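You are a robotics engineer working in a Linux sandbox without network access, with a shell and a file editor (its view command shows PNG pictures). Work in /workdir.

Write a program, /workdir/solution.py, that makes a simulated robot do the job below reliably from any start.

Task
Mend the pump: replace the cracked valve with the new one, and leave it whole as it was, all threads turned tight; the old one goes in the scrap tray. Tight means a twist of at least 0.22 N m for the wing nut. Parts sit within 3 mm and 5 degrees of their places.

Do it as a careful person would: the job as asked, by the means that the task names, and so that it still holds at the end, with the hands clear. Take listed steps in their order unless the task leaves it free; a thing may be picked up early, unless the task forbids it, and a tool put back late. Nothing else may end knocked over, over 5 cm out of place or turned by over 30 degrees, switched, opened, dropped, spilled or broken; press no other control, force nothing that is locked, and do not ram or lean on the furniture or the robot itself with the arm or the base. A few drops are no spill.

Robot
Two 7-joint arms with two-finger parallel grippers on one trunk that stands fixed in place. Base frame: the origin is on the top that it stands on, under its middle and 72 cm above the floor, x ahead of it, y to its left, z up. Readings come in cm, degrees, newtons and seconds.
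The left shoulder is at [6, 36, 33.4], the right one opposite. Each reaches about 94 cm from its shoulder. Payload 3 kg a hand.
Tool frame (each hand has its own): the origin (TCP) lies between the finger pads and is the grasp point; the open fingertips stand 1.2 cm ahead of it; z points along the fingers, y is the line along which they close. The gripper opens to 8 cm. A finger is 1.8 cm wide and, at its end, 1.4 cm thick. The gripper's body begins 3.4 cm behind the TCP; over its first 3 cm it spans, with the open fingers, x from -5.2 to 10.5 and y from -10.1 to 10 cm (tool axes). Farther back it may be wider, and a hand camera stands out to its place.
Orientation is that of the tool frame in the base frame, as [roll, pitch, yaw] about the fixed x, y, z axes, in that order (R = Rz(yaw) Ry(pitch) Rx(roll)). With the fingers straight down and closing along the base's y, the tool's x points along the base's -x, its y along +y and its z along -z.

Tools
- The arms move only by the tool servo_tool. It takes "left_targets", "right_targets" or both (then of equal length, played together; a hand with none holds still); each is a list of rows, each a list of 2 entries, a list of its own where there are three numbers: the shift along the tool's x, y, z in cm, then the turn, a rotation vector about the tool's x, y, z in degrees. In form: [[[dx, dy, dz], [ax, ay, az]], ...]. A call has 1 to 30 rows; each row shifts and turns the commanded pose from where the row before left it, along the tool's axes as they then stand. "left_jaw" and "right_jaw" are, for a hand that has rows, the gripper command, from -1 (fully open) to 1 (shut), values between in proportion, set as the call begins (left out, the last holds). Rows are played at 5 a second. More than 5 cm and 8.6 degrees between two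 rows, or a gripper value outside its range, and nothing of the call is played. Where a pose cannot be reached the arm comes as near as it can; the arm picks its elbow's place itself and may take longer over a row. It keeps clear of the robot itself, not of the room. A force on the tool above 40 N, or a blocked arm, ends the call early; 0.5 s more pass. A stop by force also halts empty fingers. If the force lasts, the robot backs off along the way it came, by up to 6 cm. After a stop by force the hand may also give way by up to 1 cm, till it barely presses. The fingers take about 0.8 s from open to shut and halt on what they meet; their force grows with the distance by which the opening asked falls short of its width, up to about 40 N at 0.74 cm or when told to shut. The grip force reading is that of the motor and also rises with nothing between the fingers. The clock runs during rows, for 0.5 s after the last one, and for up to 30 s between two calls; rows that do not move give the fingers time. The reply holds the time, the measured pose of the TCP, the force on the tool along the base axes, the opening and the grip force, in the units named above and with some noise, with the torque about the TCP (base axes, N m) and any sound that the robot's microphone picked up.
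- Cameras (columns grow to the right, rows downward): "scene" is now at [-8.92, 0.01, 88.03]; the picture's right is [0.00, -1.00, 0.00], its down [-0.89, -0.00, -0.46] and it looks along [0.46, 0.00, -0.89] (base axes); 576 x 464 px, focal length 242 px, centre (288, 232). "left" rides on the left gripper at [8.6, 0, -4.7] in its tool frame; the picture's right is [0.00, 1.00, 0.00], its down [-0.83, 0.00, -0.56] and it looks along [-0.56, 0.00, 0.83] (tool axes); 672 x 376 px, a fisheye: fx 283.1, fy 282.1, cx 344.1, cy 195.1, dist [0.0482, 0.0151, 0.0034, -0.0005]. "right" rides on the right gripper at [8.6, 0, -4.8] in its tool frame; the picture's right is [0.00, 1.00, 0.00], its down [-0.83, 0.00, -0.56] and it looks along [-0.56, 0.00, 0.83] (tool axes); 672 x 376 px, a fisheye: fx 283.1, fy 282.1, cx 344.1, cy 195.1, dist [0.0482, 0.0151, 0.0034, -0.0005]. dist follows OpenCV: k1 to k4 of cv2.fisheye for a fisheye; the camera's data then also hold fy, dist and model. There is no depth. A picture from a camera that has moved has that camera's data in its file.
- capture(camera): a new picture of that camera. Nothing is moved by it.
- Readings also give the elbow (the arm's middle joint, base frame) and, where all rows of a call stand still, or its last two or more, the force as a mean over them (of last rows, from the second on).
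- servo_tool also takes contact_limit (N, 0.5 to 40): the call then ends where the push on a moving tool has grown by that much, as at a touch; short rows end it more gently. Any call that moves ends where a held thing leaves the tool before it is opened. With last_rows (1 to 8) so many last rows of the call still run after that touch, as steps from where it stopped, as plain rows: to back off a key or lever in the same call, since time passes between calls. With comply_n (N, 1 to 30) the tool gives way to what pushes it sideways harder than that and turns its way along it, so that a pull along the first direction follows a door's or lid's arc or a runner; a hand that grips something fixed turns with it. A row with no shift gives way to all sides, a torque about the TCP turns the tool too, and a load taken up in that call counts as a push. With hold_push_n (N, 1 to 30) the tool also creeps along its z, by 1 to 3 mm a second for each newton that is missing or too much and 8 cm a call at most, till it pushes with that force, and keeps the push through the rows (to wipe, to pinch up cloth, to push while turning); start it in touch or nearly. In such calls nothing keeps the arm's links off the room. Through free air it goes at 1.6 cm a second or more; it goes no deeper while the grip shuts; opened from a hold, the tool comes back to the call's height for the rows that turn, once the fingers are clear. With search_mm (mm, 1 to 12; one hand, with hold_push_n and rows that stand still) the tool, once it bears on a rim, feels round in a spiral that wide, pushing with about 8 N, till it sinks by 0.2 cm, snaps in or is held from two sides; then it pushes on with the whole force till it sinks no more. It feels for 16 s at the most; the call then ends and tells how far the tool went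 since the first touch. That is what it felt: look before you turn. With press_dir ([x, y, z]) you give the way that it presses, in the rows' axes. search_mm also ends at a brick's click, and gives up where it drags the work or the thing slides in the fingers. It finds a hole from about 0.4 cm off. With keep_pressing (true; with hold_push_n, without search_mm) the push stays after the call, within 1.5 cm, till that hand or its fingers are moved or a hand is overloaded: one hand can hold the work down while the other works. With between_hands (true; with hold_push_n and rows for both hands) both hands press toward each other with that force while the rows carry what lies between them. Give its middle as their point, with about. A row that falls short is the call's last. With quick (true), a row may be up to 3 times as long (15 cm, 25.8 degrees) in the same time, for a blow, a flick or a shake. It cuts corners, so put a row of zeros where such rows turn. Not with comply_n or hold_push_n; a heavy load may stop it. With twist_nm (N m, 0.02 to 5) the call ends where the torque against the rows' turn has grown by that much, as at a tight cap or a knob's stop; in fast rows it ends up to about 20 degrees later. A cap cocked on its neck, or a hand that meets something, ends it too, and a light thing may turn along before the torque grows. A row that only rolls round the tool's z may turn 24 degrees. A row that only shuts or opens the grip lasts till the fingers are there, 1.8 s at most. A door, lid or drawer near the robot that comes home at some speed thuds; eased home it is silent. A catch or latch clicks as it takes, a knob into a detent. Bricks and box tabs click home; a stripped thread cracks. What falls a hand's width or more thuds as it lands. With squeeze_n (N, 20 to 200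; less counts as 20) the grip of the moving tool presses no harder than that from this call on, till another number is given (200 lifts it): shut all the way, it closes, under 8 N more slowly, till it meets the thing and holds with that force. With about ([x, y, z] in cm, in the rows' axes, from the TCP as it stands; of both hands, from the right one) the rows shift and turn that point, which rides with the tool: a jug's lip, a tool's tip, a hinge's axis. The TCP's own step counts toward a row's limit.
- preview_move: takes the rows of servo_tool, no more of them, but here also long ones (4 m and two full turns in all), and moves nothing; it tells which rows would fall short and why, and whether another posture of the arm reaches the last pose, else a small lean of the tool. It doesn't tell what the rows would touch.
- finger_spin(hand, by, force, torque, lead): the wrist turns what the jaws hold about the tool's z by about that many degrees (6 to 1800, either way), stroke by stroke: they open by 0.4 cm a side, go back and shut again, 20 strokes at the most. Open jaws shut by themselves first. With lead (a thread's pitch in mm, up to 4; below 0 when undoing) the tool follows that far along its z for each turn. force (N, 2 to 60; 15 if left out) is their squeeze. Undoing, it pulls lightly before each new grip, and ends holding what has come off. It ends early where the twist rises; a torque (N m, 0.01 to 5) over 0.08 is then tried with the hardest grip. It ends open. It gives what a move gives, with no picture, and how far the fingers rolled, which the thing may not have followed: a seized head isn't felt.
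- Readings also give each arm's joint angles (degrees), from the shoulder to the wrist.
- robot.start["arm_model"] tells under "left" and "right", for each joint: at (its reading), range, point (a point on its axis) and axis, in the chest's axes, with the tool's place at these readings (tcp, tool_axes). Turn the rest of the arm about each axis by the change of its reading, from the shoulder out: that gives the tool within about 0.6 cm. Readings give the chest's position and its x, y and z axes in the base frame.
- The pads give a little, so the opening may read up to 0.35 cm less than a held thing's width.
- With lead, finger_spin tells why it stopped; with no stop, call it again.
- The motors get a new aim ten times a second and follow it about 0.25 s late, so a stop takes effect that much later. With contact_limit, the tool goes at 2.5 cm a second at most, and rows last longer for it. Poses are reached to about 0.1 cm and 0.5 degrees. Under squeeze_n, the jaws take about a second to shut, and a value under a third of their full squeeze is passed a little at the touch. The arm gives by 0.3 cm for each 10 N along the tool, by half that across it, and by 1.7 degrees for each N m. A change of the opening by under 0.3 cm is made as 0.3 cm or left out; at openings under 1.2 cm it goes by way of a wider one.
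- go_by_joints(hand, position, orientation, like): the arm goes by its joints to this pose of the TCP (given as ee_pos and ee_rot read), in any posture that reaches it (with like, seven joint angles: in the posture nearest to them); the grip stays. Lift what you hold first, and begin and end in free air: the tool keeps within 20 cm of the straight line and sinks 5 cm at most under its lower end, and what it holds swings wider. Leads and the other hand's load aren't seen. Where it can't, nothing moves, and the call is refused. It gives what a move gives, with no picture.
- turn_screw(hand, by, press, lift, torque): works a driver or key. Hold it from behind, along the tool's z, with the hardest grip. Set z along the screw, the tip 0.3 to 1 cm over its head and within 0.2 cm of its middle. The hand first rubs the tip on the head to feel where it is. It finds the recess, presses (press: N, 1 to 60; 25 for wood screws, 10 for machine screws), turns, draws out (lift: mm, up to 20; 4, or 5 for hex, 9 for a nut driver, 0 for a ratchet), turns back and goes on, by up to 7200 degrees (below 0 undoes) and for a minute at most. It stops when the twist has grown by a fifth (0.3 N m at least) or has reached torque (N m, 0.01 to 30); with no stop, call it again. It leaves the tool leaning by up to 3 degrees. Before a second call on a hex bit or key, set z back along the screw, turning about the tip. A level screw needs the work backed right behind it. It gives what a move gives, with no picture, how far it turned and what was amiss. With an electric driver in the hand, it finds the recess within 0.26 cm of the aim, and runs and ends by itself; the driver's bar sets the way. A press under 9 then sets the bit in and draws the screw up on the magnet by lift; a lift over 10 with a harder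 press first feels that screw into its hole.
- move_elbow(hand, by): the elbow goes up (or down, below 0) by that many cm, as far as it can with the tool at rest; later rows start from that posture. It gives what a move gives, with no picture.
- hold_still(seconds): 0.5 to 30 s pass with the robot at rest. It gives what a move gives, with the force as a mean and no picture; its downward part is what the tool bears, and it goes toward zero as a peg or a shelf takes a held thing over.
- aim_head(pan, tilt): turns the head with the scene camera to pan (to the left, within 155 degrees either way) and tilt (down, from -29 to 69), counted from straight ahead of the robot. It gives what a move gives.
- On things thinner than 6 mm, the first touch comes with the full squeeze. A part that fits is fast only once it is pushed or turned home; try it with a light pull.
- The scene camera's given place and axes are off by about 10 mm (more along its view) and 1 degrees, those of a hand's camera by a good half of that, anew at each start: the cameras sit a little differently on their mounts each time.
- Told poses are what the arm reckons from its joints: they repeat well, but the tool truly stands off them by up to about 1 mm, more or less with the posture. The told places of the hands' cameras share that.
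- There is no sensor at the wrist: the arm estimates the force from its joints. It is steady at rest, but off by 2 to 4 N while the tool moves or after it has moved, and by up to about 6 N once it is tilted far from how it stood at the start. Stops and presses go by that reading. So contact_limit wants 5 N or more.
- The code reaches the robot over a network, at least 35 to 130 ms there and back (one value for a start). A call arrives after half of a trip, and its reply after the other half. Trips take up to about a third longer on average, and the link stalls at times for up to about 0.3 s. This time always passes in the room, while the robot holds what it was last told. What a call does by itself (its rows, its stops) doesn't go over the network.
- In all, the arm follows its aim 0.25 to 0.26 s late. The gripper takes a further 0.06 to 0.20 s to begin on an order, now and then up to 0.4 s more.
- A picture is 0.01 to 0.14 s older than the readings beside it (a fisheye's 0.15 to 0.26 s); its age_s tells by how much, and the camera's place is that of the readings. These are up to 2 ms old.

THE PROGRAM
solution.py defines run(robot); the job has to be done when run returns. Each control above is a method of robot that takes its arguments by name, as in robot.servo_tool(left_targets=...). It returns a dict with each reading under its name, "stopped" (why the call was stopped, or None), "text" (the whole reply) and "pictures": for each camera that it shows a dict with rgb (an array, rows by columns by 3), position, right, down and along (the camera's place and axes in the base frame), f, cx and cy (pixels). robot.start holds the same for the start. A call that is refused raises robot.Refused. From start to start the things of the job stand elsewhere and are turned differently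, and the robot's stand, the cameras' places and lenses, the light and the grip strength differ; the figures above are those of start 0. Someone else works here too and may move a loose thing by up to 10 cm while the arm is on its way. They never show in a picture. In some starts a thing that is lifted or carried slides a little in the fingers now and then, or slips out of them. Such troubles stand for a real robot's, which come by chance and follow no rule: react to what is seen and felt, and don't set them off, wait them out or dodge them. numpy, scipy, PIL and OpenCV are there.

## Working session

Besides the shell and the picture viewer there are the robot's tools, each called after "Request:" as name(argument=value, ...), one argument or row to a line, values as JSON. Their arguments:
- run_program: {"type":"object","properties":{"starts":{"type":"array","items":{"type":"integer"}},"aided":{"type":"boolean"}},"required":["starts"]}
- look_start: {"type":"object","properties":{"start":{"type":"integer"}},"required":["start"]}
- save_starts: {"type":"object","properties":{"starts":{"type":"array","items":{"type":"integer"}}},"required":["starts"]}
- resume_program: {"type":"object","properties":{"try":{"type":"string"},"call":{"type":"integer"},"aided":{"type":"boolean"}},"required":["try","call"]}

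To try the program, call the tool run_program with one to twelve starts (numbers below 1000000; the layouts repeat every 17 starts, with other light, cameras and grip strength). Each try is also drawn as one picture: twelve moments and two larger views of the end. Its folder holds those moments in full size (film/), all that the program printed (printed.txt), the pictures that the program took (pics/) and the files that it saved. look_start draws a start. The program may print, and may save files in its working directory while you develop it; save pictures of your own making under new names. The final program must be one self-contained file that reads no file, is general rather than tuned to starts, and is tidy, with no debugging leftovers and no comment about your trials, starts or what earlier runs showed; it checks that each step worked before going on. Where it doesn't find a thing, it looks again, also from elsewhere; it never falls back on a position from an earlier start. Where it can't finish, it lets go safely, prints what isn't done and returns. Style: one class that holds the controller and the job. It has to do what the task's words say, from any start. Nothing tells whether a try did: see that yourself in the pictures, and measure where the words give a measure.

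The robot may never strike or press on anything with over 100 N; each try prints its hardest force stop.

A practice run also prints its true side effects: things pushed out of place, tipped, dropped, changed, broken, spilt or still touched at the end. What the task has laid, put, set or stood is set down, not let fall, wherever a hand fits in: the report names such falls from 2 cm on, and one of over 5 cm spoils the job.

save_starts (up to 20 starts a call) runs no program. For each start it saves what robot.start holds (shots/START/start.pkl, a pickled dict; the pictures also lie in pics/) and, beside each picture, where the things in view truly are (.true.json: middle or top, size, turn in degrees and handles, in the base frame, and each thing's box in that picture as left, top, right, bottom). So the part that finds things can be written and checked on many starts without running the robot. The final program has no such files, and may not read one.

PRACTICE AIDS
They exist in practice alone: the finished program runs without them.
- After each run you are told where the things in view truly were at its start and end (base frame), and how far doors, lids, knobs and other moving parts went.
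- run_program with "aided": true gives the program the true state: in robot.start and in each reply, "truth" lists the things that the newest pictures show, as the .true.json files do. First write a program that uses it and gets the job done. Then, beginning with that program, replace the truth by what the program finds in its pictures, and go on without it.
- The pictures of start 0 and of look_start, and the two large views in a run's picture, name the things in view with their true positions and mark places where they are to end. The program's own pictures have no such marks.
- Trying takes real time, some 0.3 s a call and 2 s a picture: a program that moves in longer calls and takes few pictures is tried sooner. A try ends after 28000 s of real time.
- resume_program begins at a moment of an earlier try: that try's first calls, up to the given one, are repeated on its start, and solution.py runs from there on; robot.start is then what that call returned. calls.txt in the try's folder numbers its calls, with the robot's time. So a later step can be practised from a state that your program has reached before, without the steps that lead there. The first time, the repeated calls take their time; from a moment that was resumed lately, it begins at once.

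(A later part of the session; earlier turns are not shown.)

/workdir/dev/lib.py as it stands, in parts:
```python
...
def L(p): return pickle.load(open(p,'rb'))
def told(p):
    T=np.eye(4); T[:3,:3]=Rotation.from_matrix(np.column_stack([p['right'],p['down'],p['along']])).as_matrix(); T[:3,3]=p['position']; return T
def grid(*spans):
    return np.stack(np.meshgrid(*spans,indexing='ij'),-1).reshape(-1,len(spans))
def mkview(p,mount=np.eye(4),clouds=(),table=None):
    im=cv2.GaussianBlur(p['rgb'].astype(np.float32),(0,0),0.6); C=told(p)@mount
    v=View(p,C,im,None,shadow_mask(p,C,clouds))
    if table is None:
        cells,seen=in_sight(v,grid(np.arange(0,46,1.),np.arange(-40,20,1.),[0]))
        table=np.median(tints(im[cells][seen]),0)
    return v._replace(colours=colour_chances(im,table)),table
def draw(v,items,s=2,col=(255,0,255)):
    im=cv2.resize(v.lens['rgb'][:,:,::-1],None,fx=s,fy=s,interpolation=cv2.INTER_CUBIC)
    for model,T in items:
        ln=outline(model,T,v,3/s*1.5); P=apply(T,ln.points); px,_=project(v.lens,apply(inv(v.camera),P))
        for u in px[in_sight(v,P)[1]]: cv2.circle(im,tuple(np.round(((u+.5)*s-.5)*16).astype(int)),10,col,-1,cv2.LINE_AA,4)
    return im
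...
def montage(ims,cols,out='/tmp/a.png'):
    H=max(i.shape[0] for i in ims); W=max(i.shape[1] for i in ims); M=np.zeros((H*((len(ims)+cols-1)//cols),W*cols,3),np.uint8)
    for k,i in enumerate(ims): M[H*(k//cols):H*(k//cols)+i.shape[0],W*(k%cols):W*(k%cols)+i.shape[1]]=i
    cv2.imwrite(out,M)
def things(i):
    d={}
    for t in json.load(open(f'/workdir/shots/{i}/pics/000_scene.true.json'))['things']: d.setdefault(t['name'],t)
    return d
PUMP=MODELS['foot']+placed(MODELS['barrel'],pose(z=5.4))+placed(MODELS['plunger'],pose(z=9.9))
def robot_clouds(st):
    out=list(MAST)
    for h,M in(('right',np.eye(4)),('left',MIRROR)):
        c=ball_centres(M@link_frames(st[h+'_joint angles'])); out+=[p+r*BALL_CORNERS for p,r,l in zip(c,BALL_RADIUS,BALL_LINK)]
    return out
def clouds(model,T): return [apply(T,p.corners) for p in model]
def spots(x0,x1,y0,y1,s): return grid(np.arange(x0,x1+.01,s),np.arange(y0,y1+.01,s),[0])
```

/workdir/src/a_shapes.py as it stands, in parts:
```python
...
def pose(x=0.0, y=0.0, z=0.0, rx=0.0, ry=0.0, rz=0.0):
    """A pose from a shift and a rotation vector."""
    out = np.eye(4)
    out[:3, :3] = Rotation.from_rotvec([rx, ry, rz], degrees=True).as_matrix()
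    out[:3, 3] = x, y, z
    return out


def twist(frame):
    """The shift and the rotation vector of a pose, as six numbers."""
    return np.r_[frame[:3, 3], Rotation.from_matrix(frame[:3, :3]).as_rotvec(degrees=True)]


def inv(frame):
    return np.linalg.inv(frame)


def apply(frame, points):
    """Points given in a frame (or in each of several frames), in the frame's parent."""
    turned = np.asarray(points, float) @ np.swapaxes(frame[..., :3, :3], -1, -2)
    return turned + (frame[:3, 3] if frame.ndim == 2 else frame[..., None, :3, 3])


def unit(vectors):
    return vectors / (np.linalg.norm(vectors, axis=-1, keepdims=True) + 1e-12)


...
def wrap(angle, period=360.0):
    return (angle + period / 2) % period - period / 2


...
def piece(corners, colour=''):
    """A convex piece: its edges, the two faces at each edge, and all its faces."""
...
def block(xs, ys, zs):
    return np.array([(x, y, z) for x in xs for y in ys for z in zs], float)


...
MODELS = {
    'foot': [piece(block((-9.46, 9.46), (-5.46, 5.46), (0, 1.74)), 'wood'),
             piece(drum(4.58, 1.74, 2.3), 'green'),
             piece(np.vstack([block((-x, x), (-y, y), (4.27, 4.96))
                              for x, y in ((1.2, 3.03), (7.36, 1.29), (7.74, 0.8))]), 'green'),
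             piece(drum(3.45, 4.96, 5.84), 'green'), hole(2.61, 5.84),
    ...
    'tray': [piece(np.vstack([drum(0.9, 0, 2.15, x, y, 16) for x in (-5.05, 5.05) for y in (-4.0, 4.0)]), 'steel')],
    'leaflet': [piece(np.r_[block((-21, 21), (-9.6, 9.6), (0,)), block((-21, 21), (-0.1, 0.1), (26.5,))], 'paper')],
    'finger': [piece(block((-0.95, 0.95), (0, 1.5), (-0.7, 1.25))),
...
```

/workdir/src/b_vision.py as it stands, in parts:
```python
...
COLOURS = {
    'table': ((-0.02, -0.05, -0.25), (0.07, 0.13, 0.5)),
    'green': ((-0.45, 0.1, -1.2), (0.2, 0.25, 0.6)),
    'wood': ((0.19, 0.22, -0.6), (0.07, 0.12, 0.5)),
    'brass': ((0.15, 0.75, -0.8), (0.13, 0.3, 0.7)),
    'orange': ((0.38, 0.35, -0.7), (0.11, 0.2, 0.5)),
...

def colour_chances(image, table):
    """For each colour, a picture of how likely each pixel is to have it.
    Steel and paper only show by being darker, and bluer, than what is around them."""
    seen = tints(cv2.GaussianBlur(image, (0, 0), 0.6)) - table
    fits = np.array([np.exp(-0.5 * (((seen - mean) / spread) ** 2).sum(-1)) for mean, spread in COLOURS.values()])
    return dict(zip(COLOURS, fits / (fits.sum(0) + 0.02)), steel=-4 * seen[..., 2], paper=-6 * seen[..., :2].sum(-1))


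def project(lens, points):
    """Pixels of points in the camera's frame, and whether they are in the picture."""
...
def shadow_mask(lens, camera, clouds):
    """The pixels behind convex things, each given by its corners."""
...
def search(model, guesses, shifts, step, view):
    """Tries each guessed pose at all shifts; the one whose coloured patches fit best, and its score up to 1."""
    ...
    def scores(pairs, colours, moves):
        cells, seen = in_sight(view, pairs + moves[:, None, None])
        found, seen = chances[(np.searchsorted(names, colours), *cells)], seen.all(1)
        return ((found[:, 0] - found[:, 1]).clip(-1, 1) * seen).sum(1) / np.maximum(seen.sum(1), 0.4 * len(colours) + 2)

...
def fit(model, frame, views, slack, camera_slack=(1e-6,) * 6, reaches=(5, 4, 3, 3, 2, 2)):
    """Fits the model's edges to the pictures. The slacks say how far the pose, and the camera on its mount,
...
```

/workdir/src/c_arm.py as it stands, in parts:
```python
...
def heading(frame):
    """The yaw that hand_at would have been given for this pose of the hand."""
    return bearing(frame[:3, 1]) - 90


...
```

View /tmp/a.png

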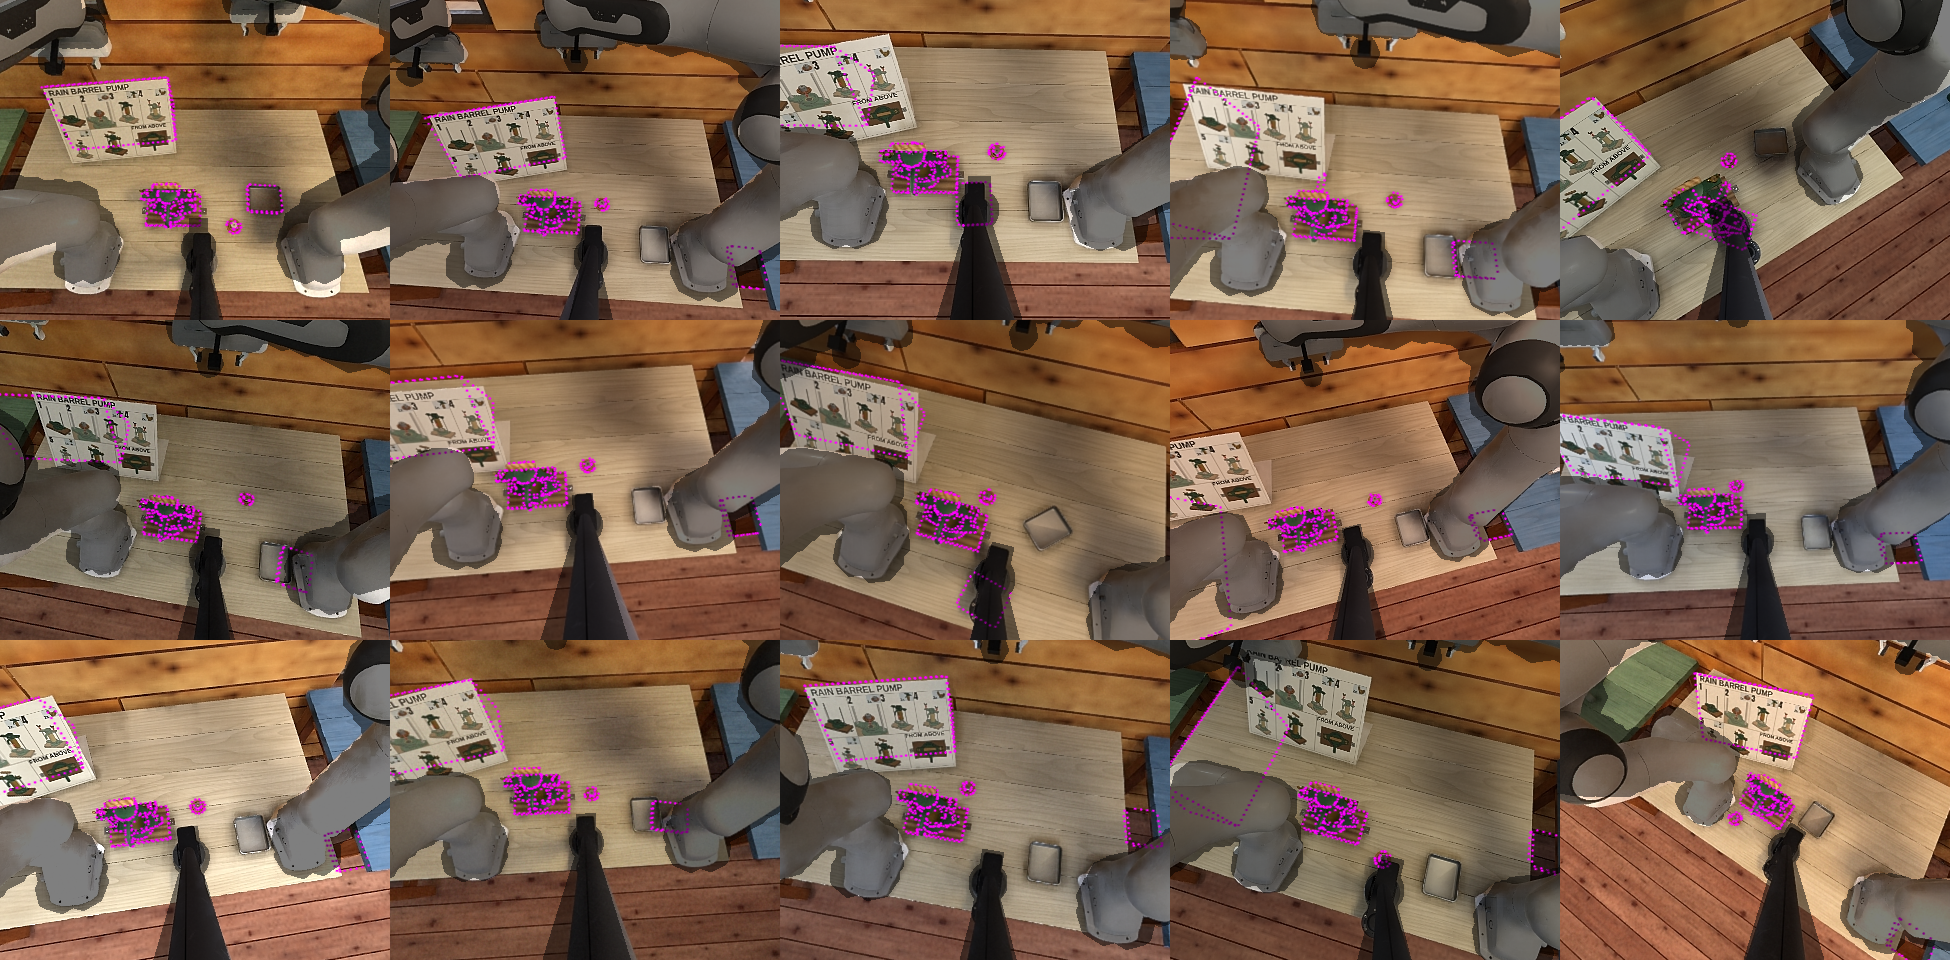

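```bash
cd /workdir; cat > /tmp/t.py <<'E'
exec(open('/workdir/dev/lib.py').read())
ims=[]
for f,i in(('010_start0/b6',0),('008_start4/c0',4),('008_start12/c0',12),('008_start1/c0',1),('008_start4/c2',4),('010_start0/s0',0)):
    p=L(f'/workdir/runs/{f}.pkl'); d=things(i)['leaflet']; v,t=mkview(p); print(d)
    T=pose(*d['centre'][:2],0,rz=d['yaw']+180)
    m=[piece(np.r_[block((-21,21),(9.6,9.4),(0,)),block((-21,21),(-3.5,-3.6),(26.5,))],'paper'),piece(block((-21,21),(-9.65,9.65),(0,.1)))]
    ims.append(draw(v,[(m,T)],1))
montage(ims,3)
E
python /tmp/t.py
```

```text
{'name': 'leaflet', 'centre': [47.8, 32.5, 13.3], 'size': [42.0, 19.3, 26.5], 'yaw': -83.0, 'tilt': 0, 'foot_top_z': [0.0, 26.5], 'box': [133, 159, 267, 243]}
{'name': 'leaflet', 'centre': [36.3, 35.5, 13.3], 'size': [42.0, 19.3, 26.5], 'yaw': -78.0, 'tilt': 0, 'foot_top_z': [0.0, 26.5], 'box': [0, 177, 191, 330]}
{'name': 'leaflet', 'centre': [42.8, 40.4, 13.3], 'size': [42.0, 19.3, 26.5], 'yaw': -76.0, 'tilt': 0, 'foot_top_z': [0.0, 26.5], 'box': [115, 119, 266, 215]}
{'name': 'leaflet', 'centre': [35.8, 34.5, 13.3], 'size': [42.0, 19.3, 26.5], 'yaw': -77.0, 'tilt': 0, 'foot_top_z': [0.0, 26.5], 'box': [129, 178, 267, 261]}
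{'name': 'leaflet', 'centre': [36.3, 35.5, 13.3], 'size': [42.0, 19.3, 26.5], 'yaw': -78.0, 'tilt': 0, 'foot_top_z': [0.0, 26.5], 'box': [0, 177, 191, 330]}
{'name': 'leaflet', 'centre': [47.8, 32.5, 13.3], 'size': [42.0, 19.3, 26.5], 'yaw': -83.0, 'tilt': 0, 'foot_top_z': [0.0, 26.5], 'box': [133, 159, 267, 243]}
```

View /tmp/a.png

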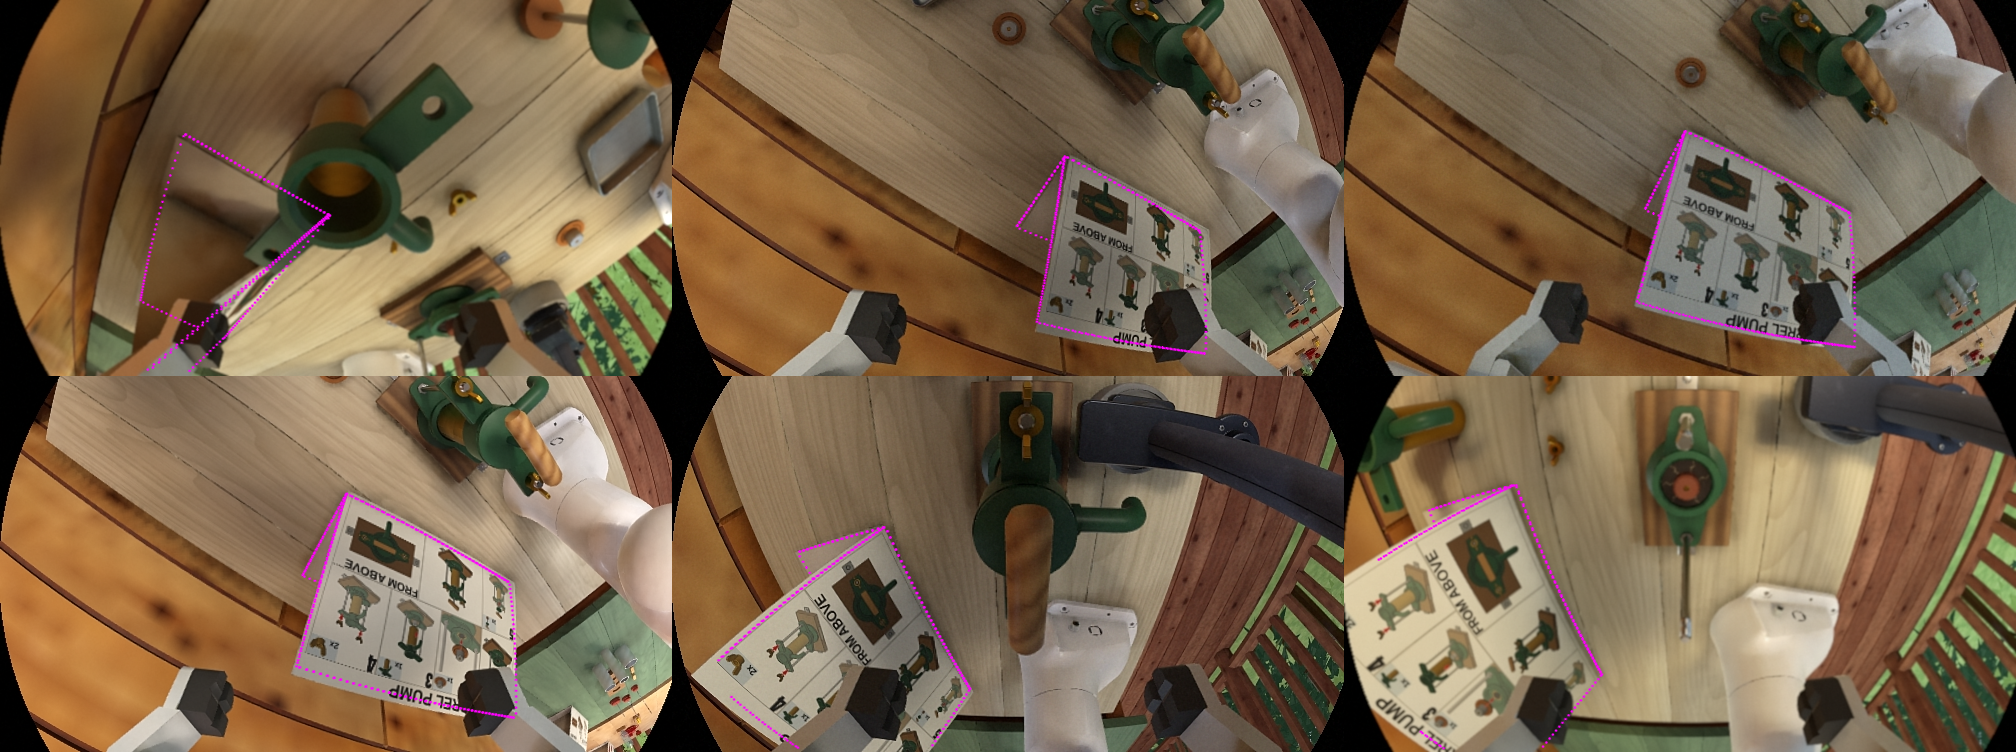

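```bash
cd /workdir; cat > /tmp/t.py <<'E'
exec(open('/workdir/dev/lib.py').read())
V=[]
for i in (1,4,12,14):
  for c in range(4):
    p=L(f'/workdir/runs/008_start{i}/c{c}.pkl'); d=things(i)['leaflet']; V.append((mkview(p)[0],pose(*d['centre'][:2],0,rz=d['yaw']+180)))
for zt in (26.5,):
  for yt in np.arange(-9,3.1,1):
    m=[piece(np.r_[block((-21,21),(9.6,9.4),(0,)),block((-21,21),(yt,yt-.1),(zt,))],'paper')]
    print(zt,yt,np.mean([search(m,[T],spots(-.9,.9,-.9,.9,.3),.3,v)[1] for v,T in V]).round(3))
ims=[]
for f in ('010_start0/s6','010_start0/b6','010_start0/nside1'):
    ims.append(L(f'/workdir/runs/{f}.pkl')['rgb'][:,:,::-1])
import os
for f in sorted(glob.glob('/workdir/runs/00[3-7]_start0/*.pkl')):
    p=L(f)
    if 'dist' not in p: continue
    px,ok=project(p,apply(inv(told(p)),np.array([[21.5,-23,0]])))
    if ok[0] and 60<px[0,1]<300 and 100<px[0,0]<570: print(f); ims.append(p['rgb'][:,:,::-1])
montage(ims[:6],3)
E
python /tmp/t.py
```

```text
26.5 -9.0 0.589
26.5 -8.0 0.608
26.5 -7.0 0.642
26.5 -6.0 0.676
26.5 -5.0 0.686
26.5 -4.0 0.66
26.5 -3.0 0.618
26.5 -2.0 0.569
26.5 -1.0 0.519
26.5 0.0 0.463
26.5 1.0 0.405
26.5 2.0 0.393
26.5 3.0 0.348
/workdir/runs/003_start0/top0.pkl
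/workdir/runs/004_start0/p5.pklTraceback (most recent call last):
  File "/tmp/t.py", line 16, in <module>
    if 'dist' not in p: continue
       ^^^^^^^^^^^^^^^
ValueError: The truth value of an array with more than one element is ambiguous. Use a.any() or a.all()
```

View /tmp/a.png

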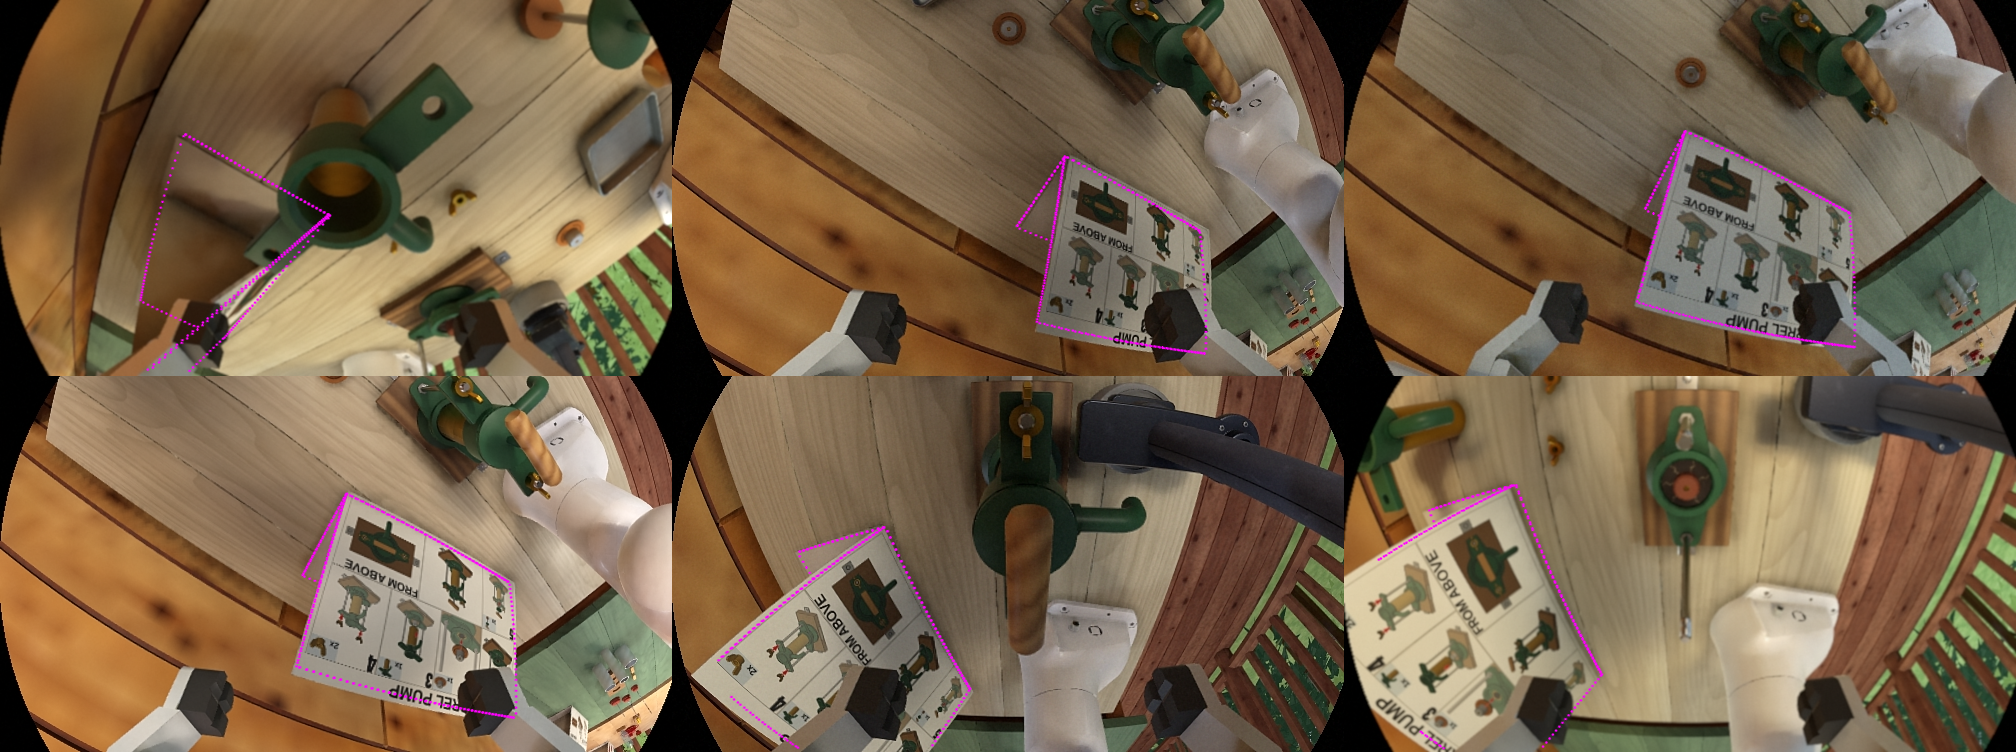

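```bash
cd /workdir; python - <<'E'
s=open('src/a_shapes.py').read()
s=s.replace("""    'leaflet': [piece(np.r_[block((-21, 21), (-9.6, 9.6), (0,)), block((-21, 21), (-0.1, 0.1), (26.5,))], 'paper')],""","""    'leaflet': [piece(np.r_[block((-21, 21), (9.4, 9.6), (0,)), block((-21, 21), (-5.6, -5.4), (26.5,))], 'paper'),
                piece(block((-21, 21), (-9.6, 9.4), (0, 0.1)))],""")
open('src/a_shapes.py','w').write(s)
s=open('src/b_vision.py').read()
s=s.replace('''    return dict(zip(COLOURS, fits / (fits.sum(0) + 0.02)), steel=-4 * seen[..., 2], paper=-6 * seen[..., :2].sum(-1))
''','''    rims = cv2.morphologyEx(seen[..., 2], cv2.MORPH_BLACKHAT, np.ones((rim, rim), np.uint8))
    return dict(zip(COLOURS, fits / (fits.sum(0) + 0.02)), steel=(5 * rims).clip(max=1.5), paper=(-6 * seen[..., :2].sum(-1)).clip(-0.5, 1.5))
''').replace("def colour_chances(image, table)","def colour_chances(image, table, rim)").replace("0.4 * len(colours) + 2","0.6 * len(colours) + 2")
open('src/b_vision.py','w').write(s)
s=open('dev/lib.py').read()
s=s.replace("colour_chances(im,table)","colour_chances(im,table,25 if 'dist' in p else 7)")
open('dev/lib.py','w').write(s)
E
cat > /tmp/t.py <<'E'
exec(open('/workdir/dev/lib.py').read())
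ims=[]
def find(model,v,centre,half,step,yaws,dyaw):
    T,s=search(model,[pose(*centre,rz=y) for y in yaws],spots(-half[0],half[0],-half[1],half[1],step),step,v)
    for k in (1,2):
        step/=2; dyaw/=2
        T,s=search(model,[T@pose(rz=y*dyaw) for y in ((-2,-1,0,1,2) if dyaw else (0,))],spots(-3*step,3*step,-3*step,3*step,step),step,v)
    return T,s
for i in range(17):
    st=L(f'/workdir/shots/{i}/start.pkl'); d=things(i); p=st['pictures']['scene']; cl=robot_clouds(st)
    v,t=mkview(p,clouds=cl[4:]); t0=time.time(); out=[]
    P,s=find(PUMP,v,(20,5,0),(24,30),1.0,range(0,360,10),10); out.append(f"pump {twist(P)[[0,1,5]]-[*d['pump plunger']['centre'][:2],90]} {s:.2f} {time.time()-t0:.1f}s")
    Pt=pose(*d['pump plunger']['centre'][:2],0,rz=90); C=told(p); a,b=[unit(apply(inv(C)@X,(0,0,12))) for X in(Pt,P)]
    mount=pose(0,0,0,*np.degrees(np.cross(b,a))); P=Pt
    _,dm,q=fit(PUMP,P,[mkview(p,mount,cl,t)[0]],(1e-3,)*6,(1,1,1.5,1,1,1),(2,2,2,2)); mount=mount@pose(*dm)
    cl+=clouds(PUMP,P); v=mkview(p,mount,clouds=cl,table=t)[0]
    F,s=find(MODELS['leaflet'],v,(35,35,0),(30,35),1.5,range(30,151,8),8); out.append(f"leaf {twist(F)[[0,1,5]]-[*d['leaflet']['centre'][:2],d['leaflet']['yaw']+180]} {s:.2f} {time.time()-t0:.1f}s")
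    cl+=clouds(MODELS['leaflet'],F); v=mkview(p,mount,clouds=cl,table=t)[0]
    V,s=find(MODELS['new valve'],v,(20,0,0),(28,45),.6,[0],0); out.append(f"valve {twist(V)[[0,1]]-d['new valve']['centre'][:2]} {s:.2f}")
    Y,s=find(MODELS['tray'],v,(20,-10,0),(28,40),.5,range(0,180,10),10); e=twist(Y)[[0,1,5]]-[*d['scrap']['top'][:2],d['scrap']['yaw']]; e[2]=wrap(e[2],180); out.append(f"tray {e} {s:.2f} {time.time()-t0:.1f}s")
    print(i,' | '.join(out))
    v0=mkview(p,mount,table=t)[0]; im=draw(v0,[(PUMP,P),(MODELS['leaflet'],F),(MODELS['new valve'],V),(MODELS['tray'],Y)],1)
    im[shadow_mask(p,v.camera,robot_clouds(st))]//=2; ims.append(im[80:400,90:480])
montage(ims[:15],5)
E
python /tmp/t.py
```

```text
0 pump [-4.   -1.25 -2.5 ] 0.48 0.7s | leaf [ 0.7  -0.25 -1.  ] 0.89 1.1s | valve [0.15 0.  ] 0.43 | tray [-0.12  0.38 -0.5 ] 0.77 2.4s
1 pump [ 1.5  -0.75 -0.  ] 0.50 0.7s | leaf [-0.42  0.   -1.  ] 0.88 1.0s | valve [0.25 0.1 ] 0.41 | tray [ 1.62 -8.62  0.  ] 0.41 2.4s
2 pump [-0.75  1.   -0.  ] 0.49 0.7s | leaf [ 0.12 -0.25 -1.  ] 0.88 1.0s | valve [0.25 0.15] 0.47 | tray [ -0.88   0.   -87.5 ] 0.70 2.3s
3 pump [ 0.5  0.5 -0. ] 0.51 0.7s | leaf [0.02 0.08 1.  ] 0.92 1.0s | valve [0.25 0.  ] 0.41 | tray [ -1.    -0.25 -90.  ] 0.67 2.3s
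4 pump [-0.75 -1.25 -0.  ] 0.47 0.7s | leaf [ 0.58 -0.25  0.  ] 0.94 1.0s | valve [ 0.35 -0.05] 0.50 | tray [-0.52  0.4  -2.5 ] 0.56 2.3s
5 pump [-1.5 -1.5 -0. ] 0.53 0.7s | leaf [0.38 0.4  2.  ] 0.85 1.0s | valve [ 0.4  -0.05] 0.54 | tray [ -0.88  -0.38 -87.5 ] 0.71 2.3s
6 pump [ 0.75 -0.25 -0.  ] 0.53 0.7s | leaf [-0.02 -0.05 -0.  ] 0.77 1.0s | valve [0.4  0.05] 0.36 | tray [0.   0.62 0.  ] 0.68 2.3s
7 pump [ 0.  1. -0.] 0.51 0.7s | leaf [0.25 0.05 1.  ] 0.69 1.0s | valve [0.45 0.  ] 0.51 | tray [ 0.2 -0.1 -0.5] 0.75 2.3s
8 pump [ 0.5   0.25 -0.  ] 0.54 0.7s | leaf [0.77 0.73 1.  ] 0.91 1.0s | valve [ 0.4  -0.35] 0.44 | tray [-0.12  0.12  0.  ] 0.66 2.2s
9 pump [-1.    0.25 -0.  ] 0.54 0.7s | leaf [0.   0.25 2.  ] 0.86 1.0s | valve [0.35 0.25] 0.34 | tray [0.12 0.62 0.  ] 0.64 2.3s
10 pump [ 1.   0.5 -0. ] 0.52 0.7s | leaf [-0.08 -0.02  0.  ] 0.88 1.0s | valve [0.3  0.05] 0.44 | tray [ 0.5  -8.75  2.5 ] 0.46 2.3s
11 pump [-0.25  0.25 -0.  ] 0.57 0.7s | leaf [-0.45  0.02  1.  ] 0.73 1.0s | valve [0.5 0. ] 0.33 | tray [0.12 0.62 0.  ] 0.67 2.3s
12 pump [ 0.   -0.25 -0.  ] 0.53 0.7s | leaf [-0.3  0.1  0. ] 0.91 1.0s | valve [0.05 0.2 ] 0.51 | tray [0.62 0.5  0.  ] 0.53 2.4s
13 pump [-0.5  1.  -0. ] 0.50 0.7s | leaf [0.88 0.6  1.  ] 0.77 1.0s | valve [ 0.1  -0.05] 0.38 | tray [ 1.12 -0.25 87.5 ] 0.45 2.4s
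14 pump [-0.75 -0.25  2.5 ] 0.48 0.7s | leaf [-0.3  0.5  2. ] 0.96 1.0s | valve [ 0.25 -0.2 ] 0.31 | tray [ 0.4   0.15 -2.5 ] 0.87 2.3s
15 pump [-1.  0. -0.] 0.57 0.7s | leaf [ 0.1  -0.35  1.  ] 0.94 1.0s | valve [0. 0.] 0.43 | tray [-0.5   0.38  0.  ] 0.59 2.3s
16 pump [ 1.25  1.   -0.  ] 0.52 0.7s | leaf [0.   0.25 1.  ] 0.89 1.0s | valve [0.35 0.05] 0.39 | tray [0.12 0.5  0.  ] 0.65 2.4s
```

View /tmp/a.png

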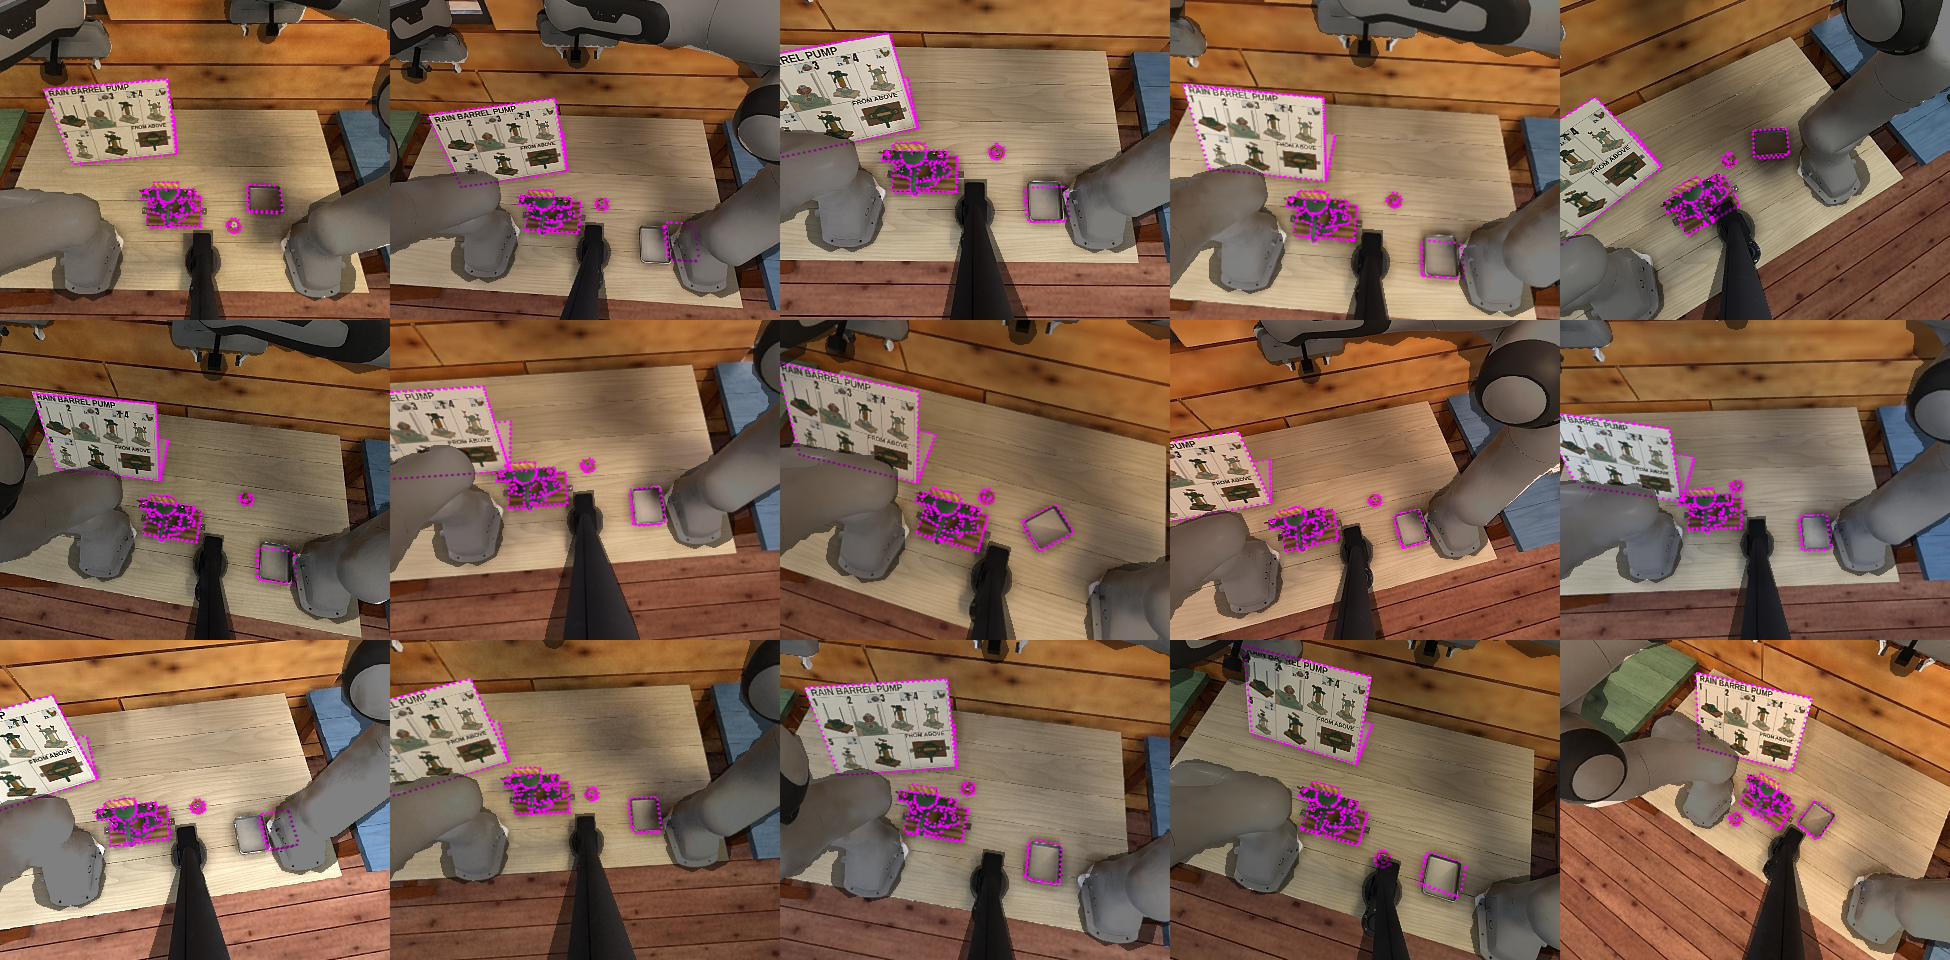

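```bash
cd /workdir; cat >> dev/lib.py <<'E'
def toolT(p):
    T=np.eye(4); T[:3,:3]=p['tool'][1]; T[:3,3]=p['tool'][0]; return T
def finger_clouds(tool,w): return [apply(tool@pose(rz=a)@pose(y=w/2),q.corners) for a in(0,180) for q in MODELS['finger']]
def cube(h,s,hz=0): return grid(np.arange(-h,h+.001,s),np.arange(-h,h+.001,s),np.arange(-hz,hz+.001,s))
E
cat > /tmp/t.py <<'E'
exec(open('/workdir/dev/lib.py').read())
from scipy.optimize import least_squares
ims=[]
for s,c in((1,(12,15)),(4,(12,5)),(12,(17,20)),(14,(12,15))):
    pics=[L(f'/workdir/runs/008_start{s}/c{i}.pkl') for i in range(4)]
    print([round(heading(toolT(p))) for p in pics])
    vs=[mkview(p,clouds=finger_clouds(toolT(p),8))[0] for p in pics]
    seen=[]
    for v in vs:
        T=pose(c[0]+np.random.randn()*1.5,c[1]+np.random.randn()*1.5,rz=90+np.random.randn()*3); t0=time.time()
        for step,h,hz,dy in((.6,5.4,2.4,4),(.3,.9,.9,2),(.15,.45,.45,1)):
            T,sc=search(PUMP,[T@pose(rz=k*dy) for k in range(-2,3)],cube(h,step,hz),step,v)
        T2,_,q=fit(PUMP,T,[v],(1,1,1,1,1,2),reaches=(7,7,5,5,3,3,2,2)); seen.append(T2)
        print('  ',twist(T),round(sc,2),twist(T2),round(q,2),round(time.time()-t0,1))
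    pts=block((-6,6),(-3,3),(2,20))
    def res(x):
        return np.r_[np.concatenate([(apply(v.camera@pose(*x[3:])@inv(v.camera)@S,pts)-apply(pose(*x[:2],0,rz=x[2]),pts)).ravel() for v,S in zip(vs,seen)])/.1,x[3:]/.6]
    x=least_squares(res,np.r_[twist(seen[0])[[0,1,5]],np.zeros(6)],loss='soft_l1').x; print(' x',x)
    vs=[v._replace(camera=v.camera@pose(*x[3:])) for v in vs]
    P,m,q=fit(PUMP,pose(*x[:2],0,rz=x[2]),vs,(1,1,1e-3,1e-3,1e-3,2),(.5,)*6); print(' final',twist(P),x[3:]+m,round(q,2))
    for v in vs[:3]: ims.append(draw(v._replace(camera=v.camera@pose(*m)),[(PUMP,P)],1))
montage(ims,3)
E
python /tmp/t.py
```

```text
[40, 22, 22, 22]
   [11.26 14.76  0.6   0.    0.   89.9 ] 0.54 [11.14 14.48  1.05  0.41  0.78 90.41] 0.87 0.4
   [11.47 14.89  0.9   0.    0.   90.  ] 0.55 [11.35 14.78  0.81  0.12  0.56 89.98] 0.88 0.4
   [11.46 14.92  0.75  0.    0.   90.49] 0.49 [11.29 14.82  0.82  0.22  0.48 90.14] 0.87 0.4
   [11.43 14.77  0.9   0.    0.   89.67] 0.5 [11.28 14.78  0.82  0.22  0.5  90.1 ] 0.86 0.4
 x [12.16 14.7  90.   -0.31 -0.17  0.94 -0.58 -0.26  0.03]
 final [12.   14.56 -0.   -0.    0.   90.17] [-0.48 -0.27  0.83 -0.5   0.01 -0.07] 0.85
[40, 20, -270, -200]
   [10.79  4.43  1.2   0.    0.   90.96] 0.56 [10.7   4.39  1.33  0.16  0.28 90.81] 0.86 0.4
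   [10.6   4.96  1.35  0.    0.   90.37] 0.43 [10.54  5.2   1.02  0.56  0.   90.77] 0.88 0.4
   [11.49  3.99  1.05  0.    0.   90.83] 0.36 [11.43  3.84  1.16  0.14  0.33 90.37] 0.86 0.5
   [12.76  4.22  1.05  0.    0.   90.82] 0.4 [12.73  4.18  1.19 -0.31  0.39 90.6 ] 0.85 0.5
 x [11.87  5.01 90.1  -0.21  0.21  1.57 -0.15 -0.51  0.23]
 final [11.8   5.   -0.   -0.    0.   90.51] [-0.21  0.24  1.55 -0.13 -0.22 -0.12] 0.81
[40, 20, 20, 20]
   [16.76 19.98  0.    0.    0.   89.9 ] 0.43 [16.56 19.91  0.01  0.22  0.72 90.22] 0.82 0.4
   [17.01 20.41  0.15  0.    0.   90.19] 0.45 [16.96 20.43 -0.11  0.44 -0.16 89.85] 0.86 0.4
   [16.94 20.04  0.15  0.    0.   89.66] 0.47 [16.88 20.14 -0.18  0.28  0.22 90.01] 0.87 0.4
   [16.94 20.06  0.15  0.    0.   89.99] 0.46 [16.86 20.14 -0.17  0.28  0.24 89.98] 0.85 0.4
 x [17.36 19.65 89.81 -0.49  0.09 -0.08 -0.35 -0.36  0.01]
 final [17.09 19.51 -0.   -0.    0.   90.07] [-0.58 -0.09 -0.26 -0.31 -0.1  -0.15] 0.8
[40, 20, 32, 31]
   [12.26 14.29  0.45  0.    0.   89.76] 0.44 [12.22 14.22  0.22 -0.53  0.36 90.18] 0.83 0.4
   [11.93 14.48  0.15  0.    0.   90.62] 0.5 [11.94 14.32  0.07 -0.49  0.38 90.13] 0.81 0.4
   [11.96 14.53  0.15  0.    0.   89.85] 0.48 [12.04 14.29  0.08 -0.63  0.27 90.02] 0.82 0.4
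   [12.03 14.48  0.    0.    0.   89.89] 0.47 [12.07 14.28  0.09 -0.68  0.24 90.06] 0.81 0.4
 x [12.2  14.94 90.35  0.16  0.23  0.32 -0.17  0.49  0.03]
 final [12.01 14.72 -0.   -0.    0.   90.57] [-0.05  0.05  0.17 -0.1   0.76 -0.08] 0.82
```

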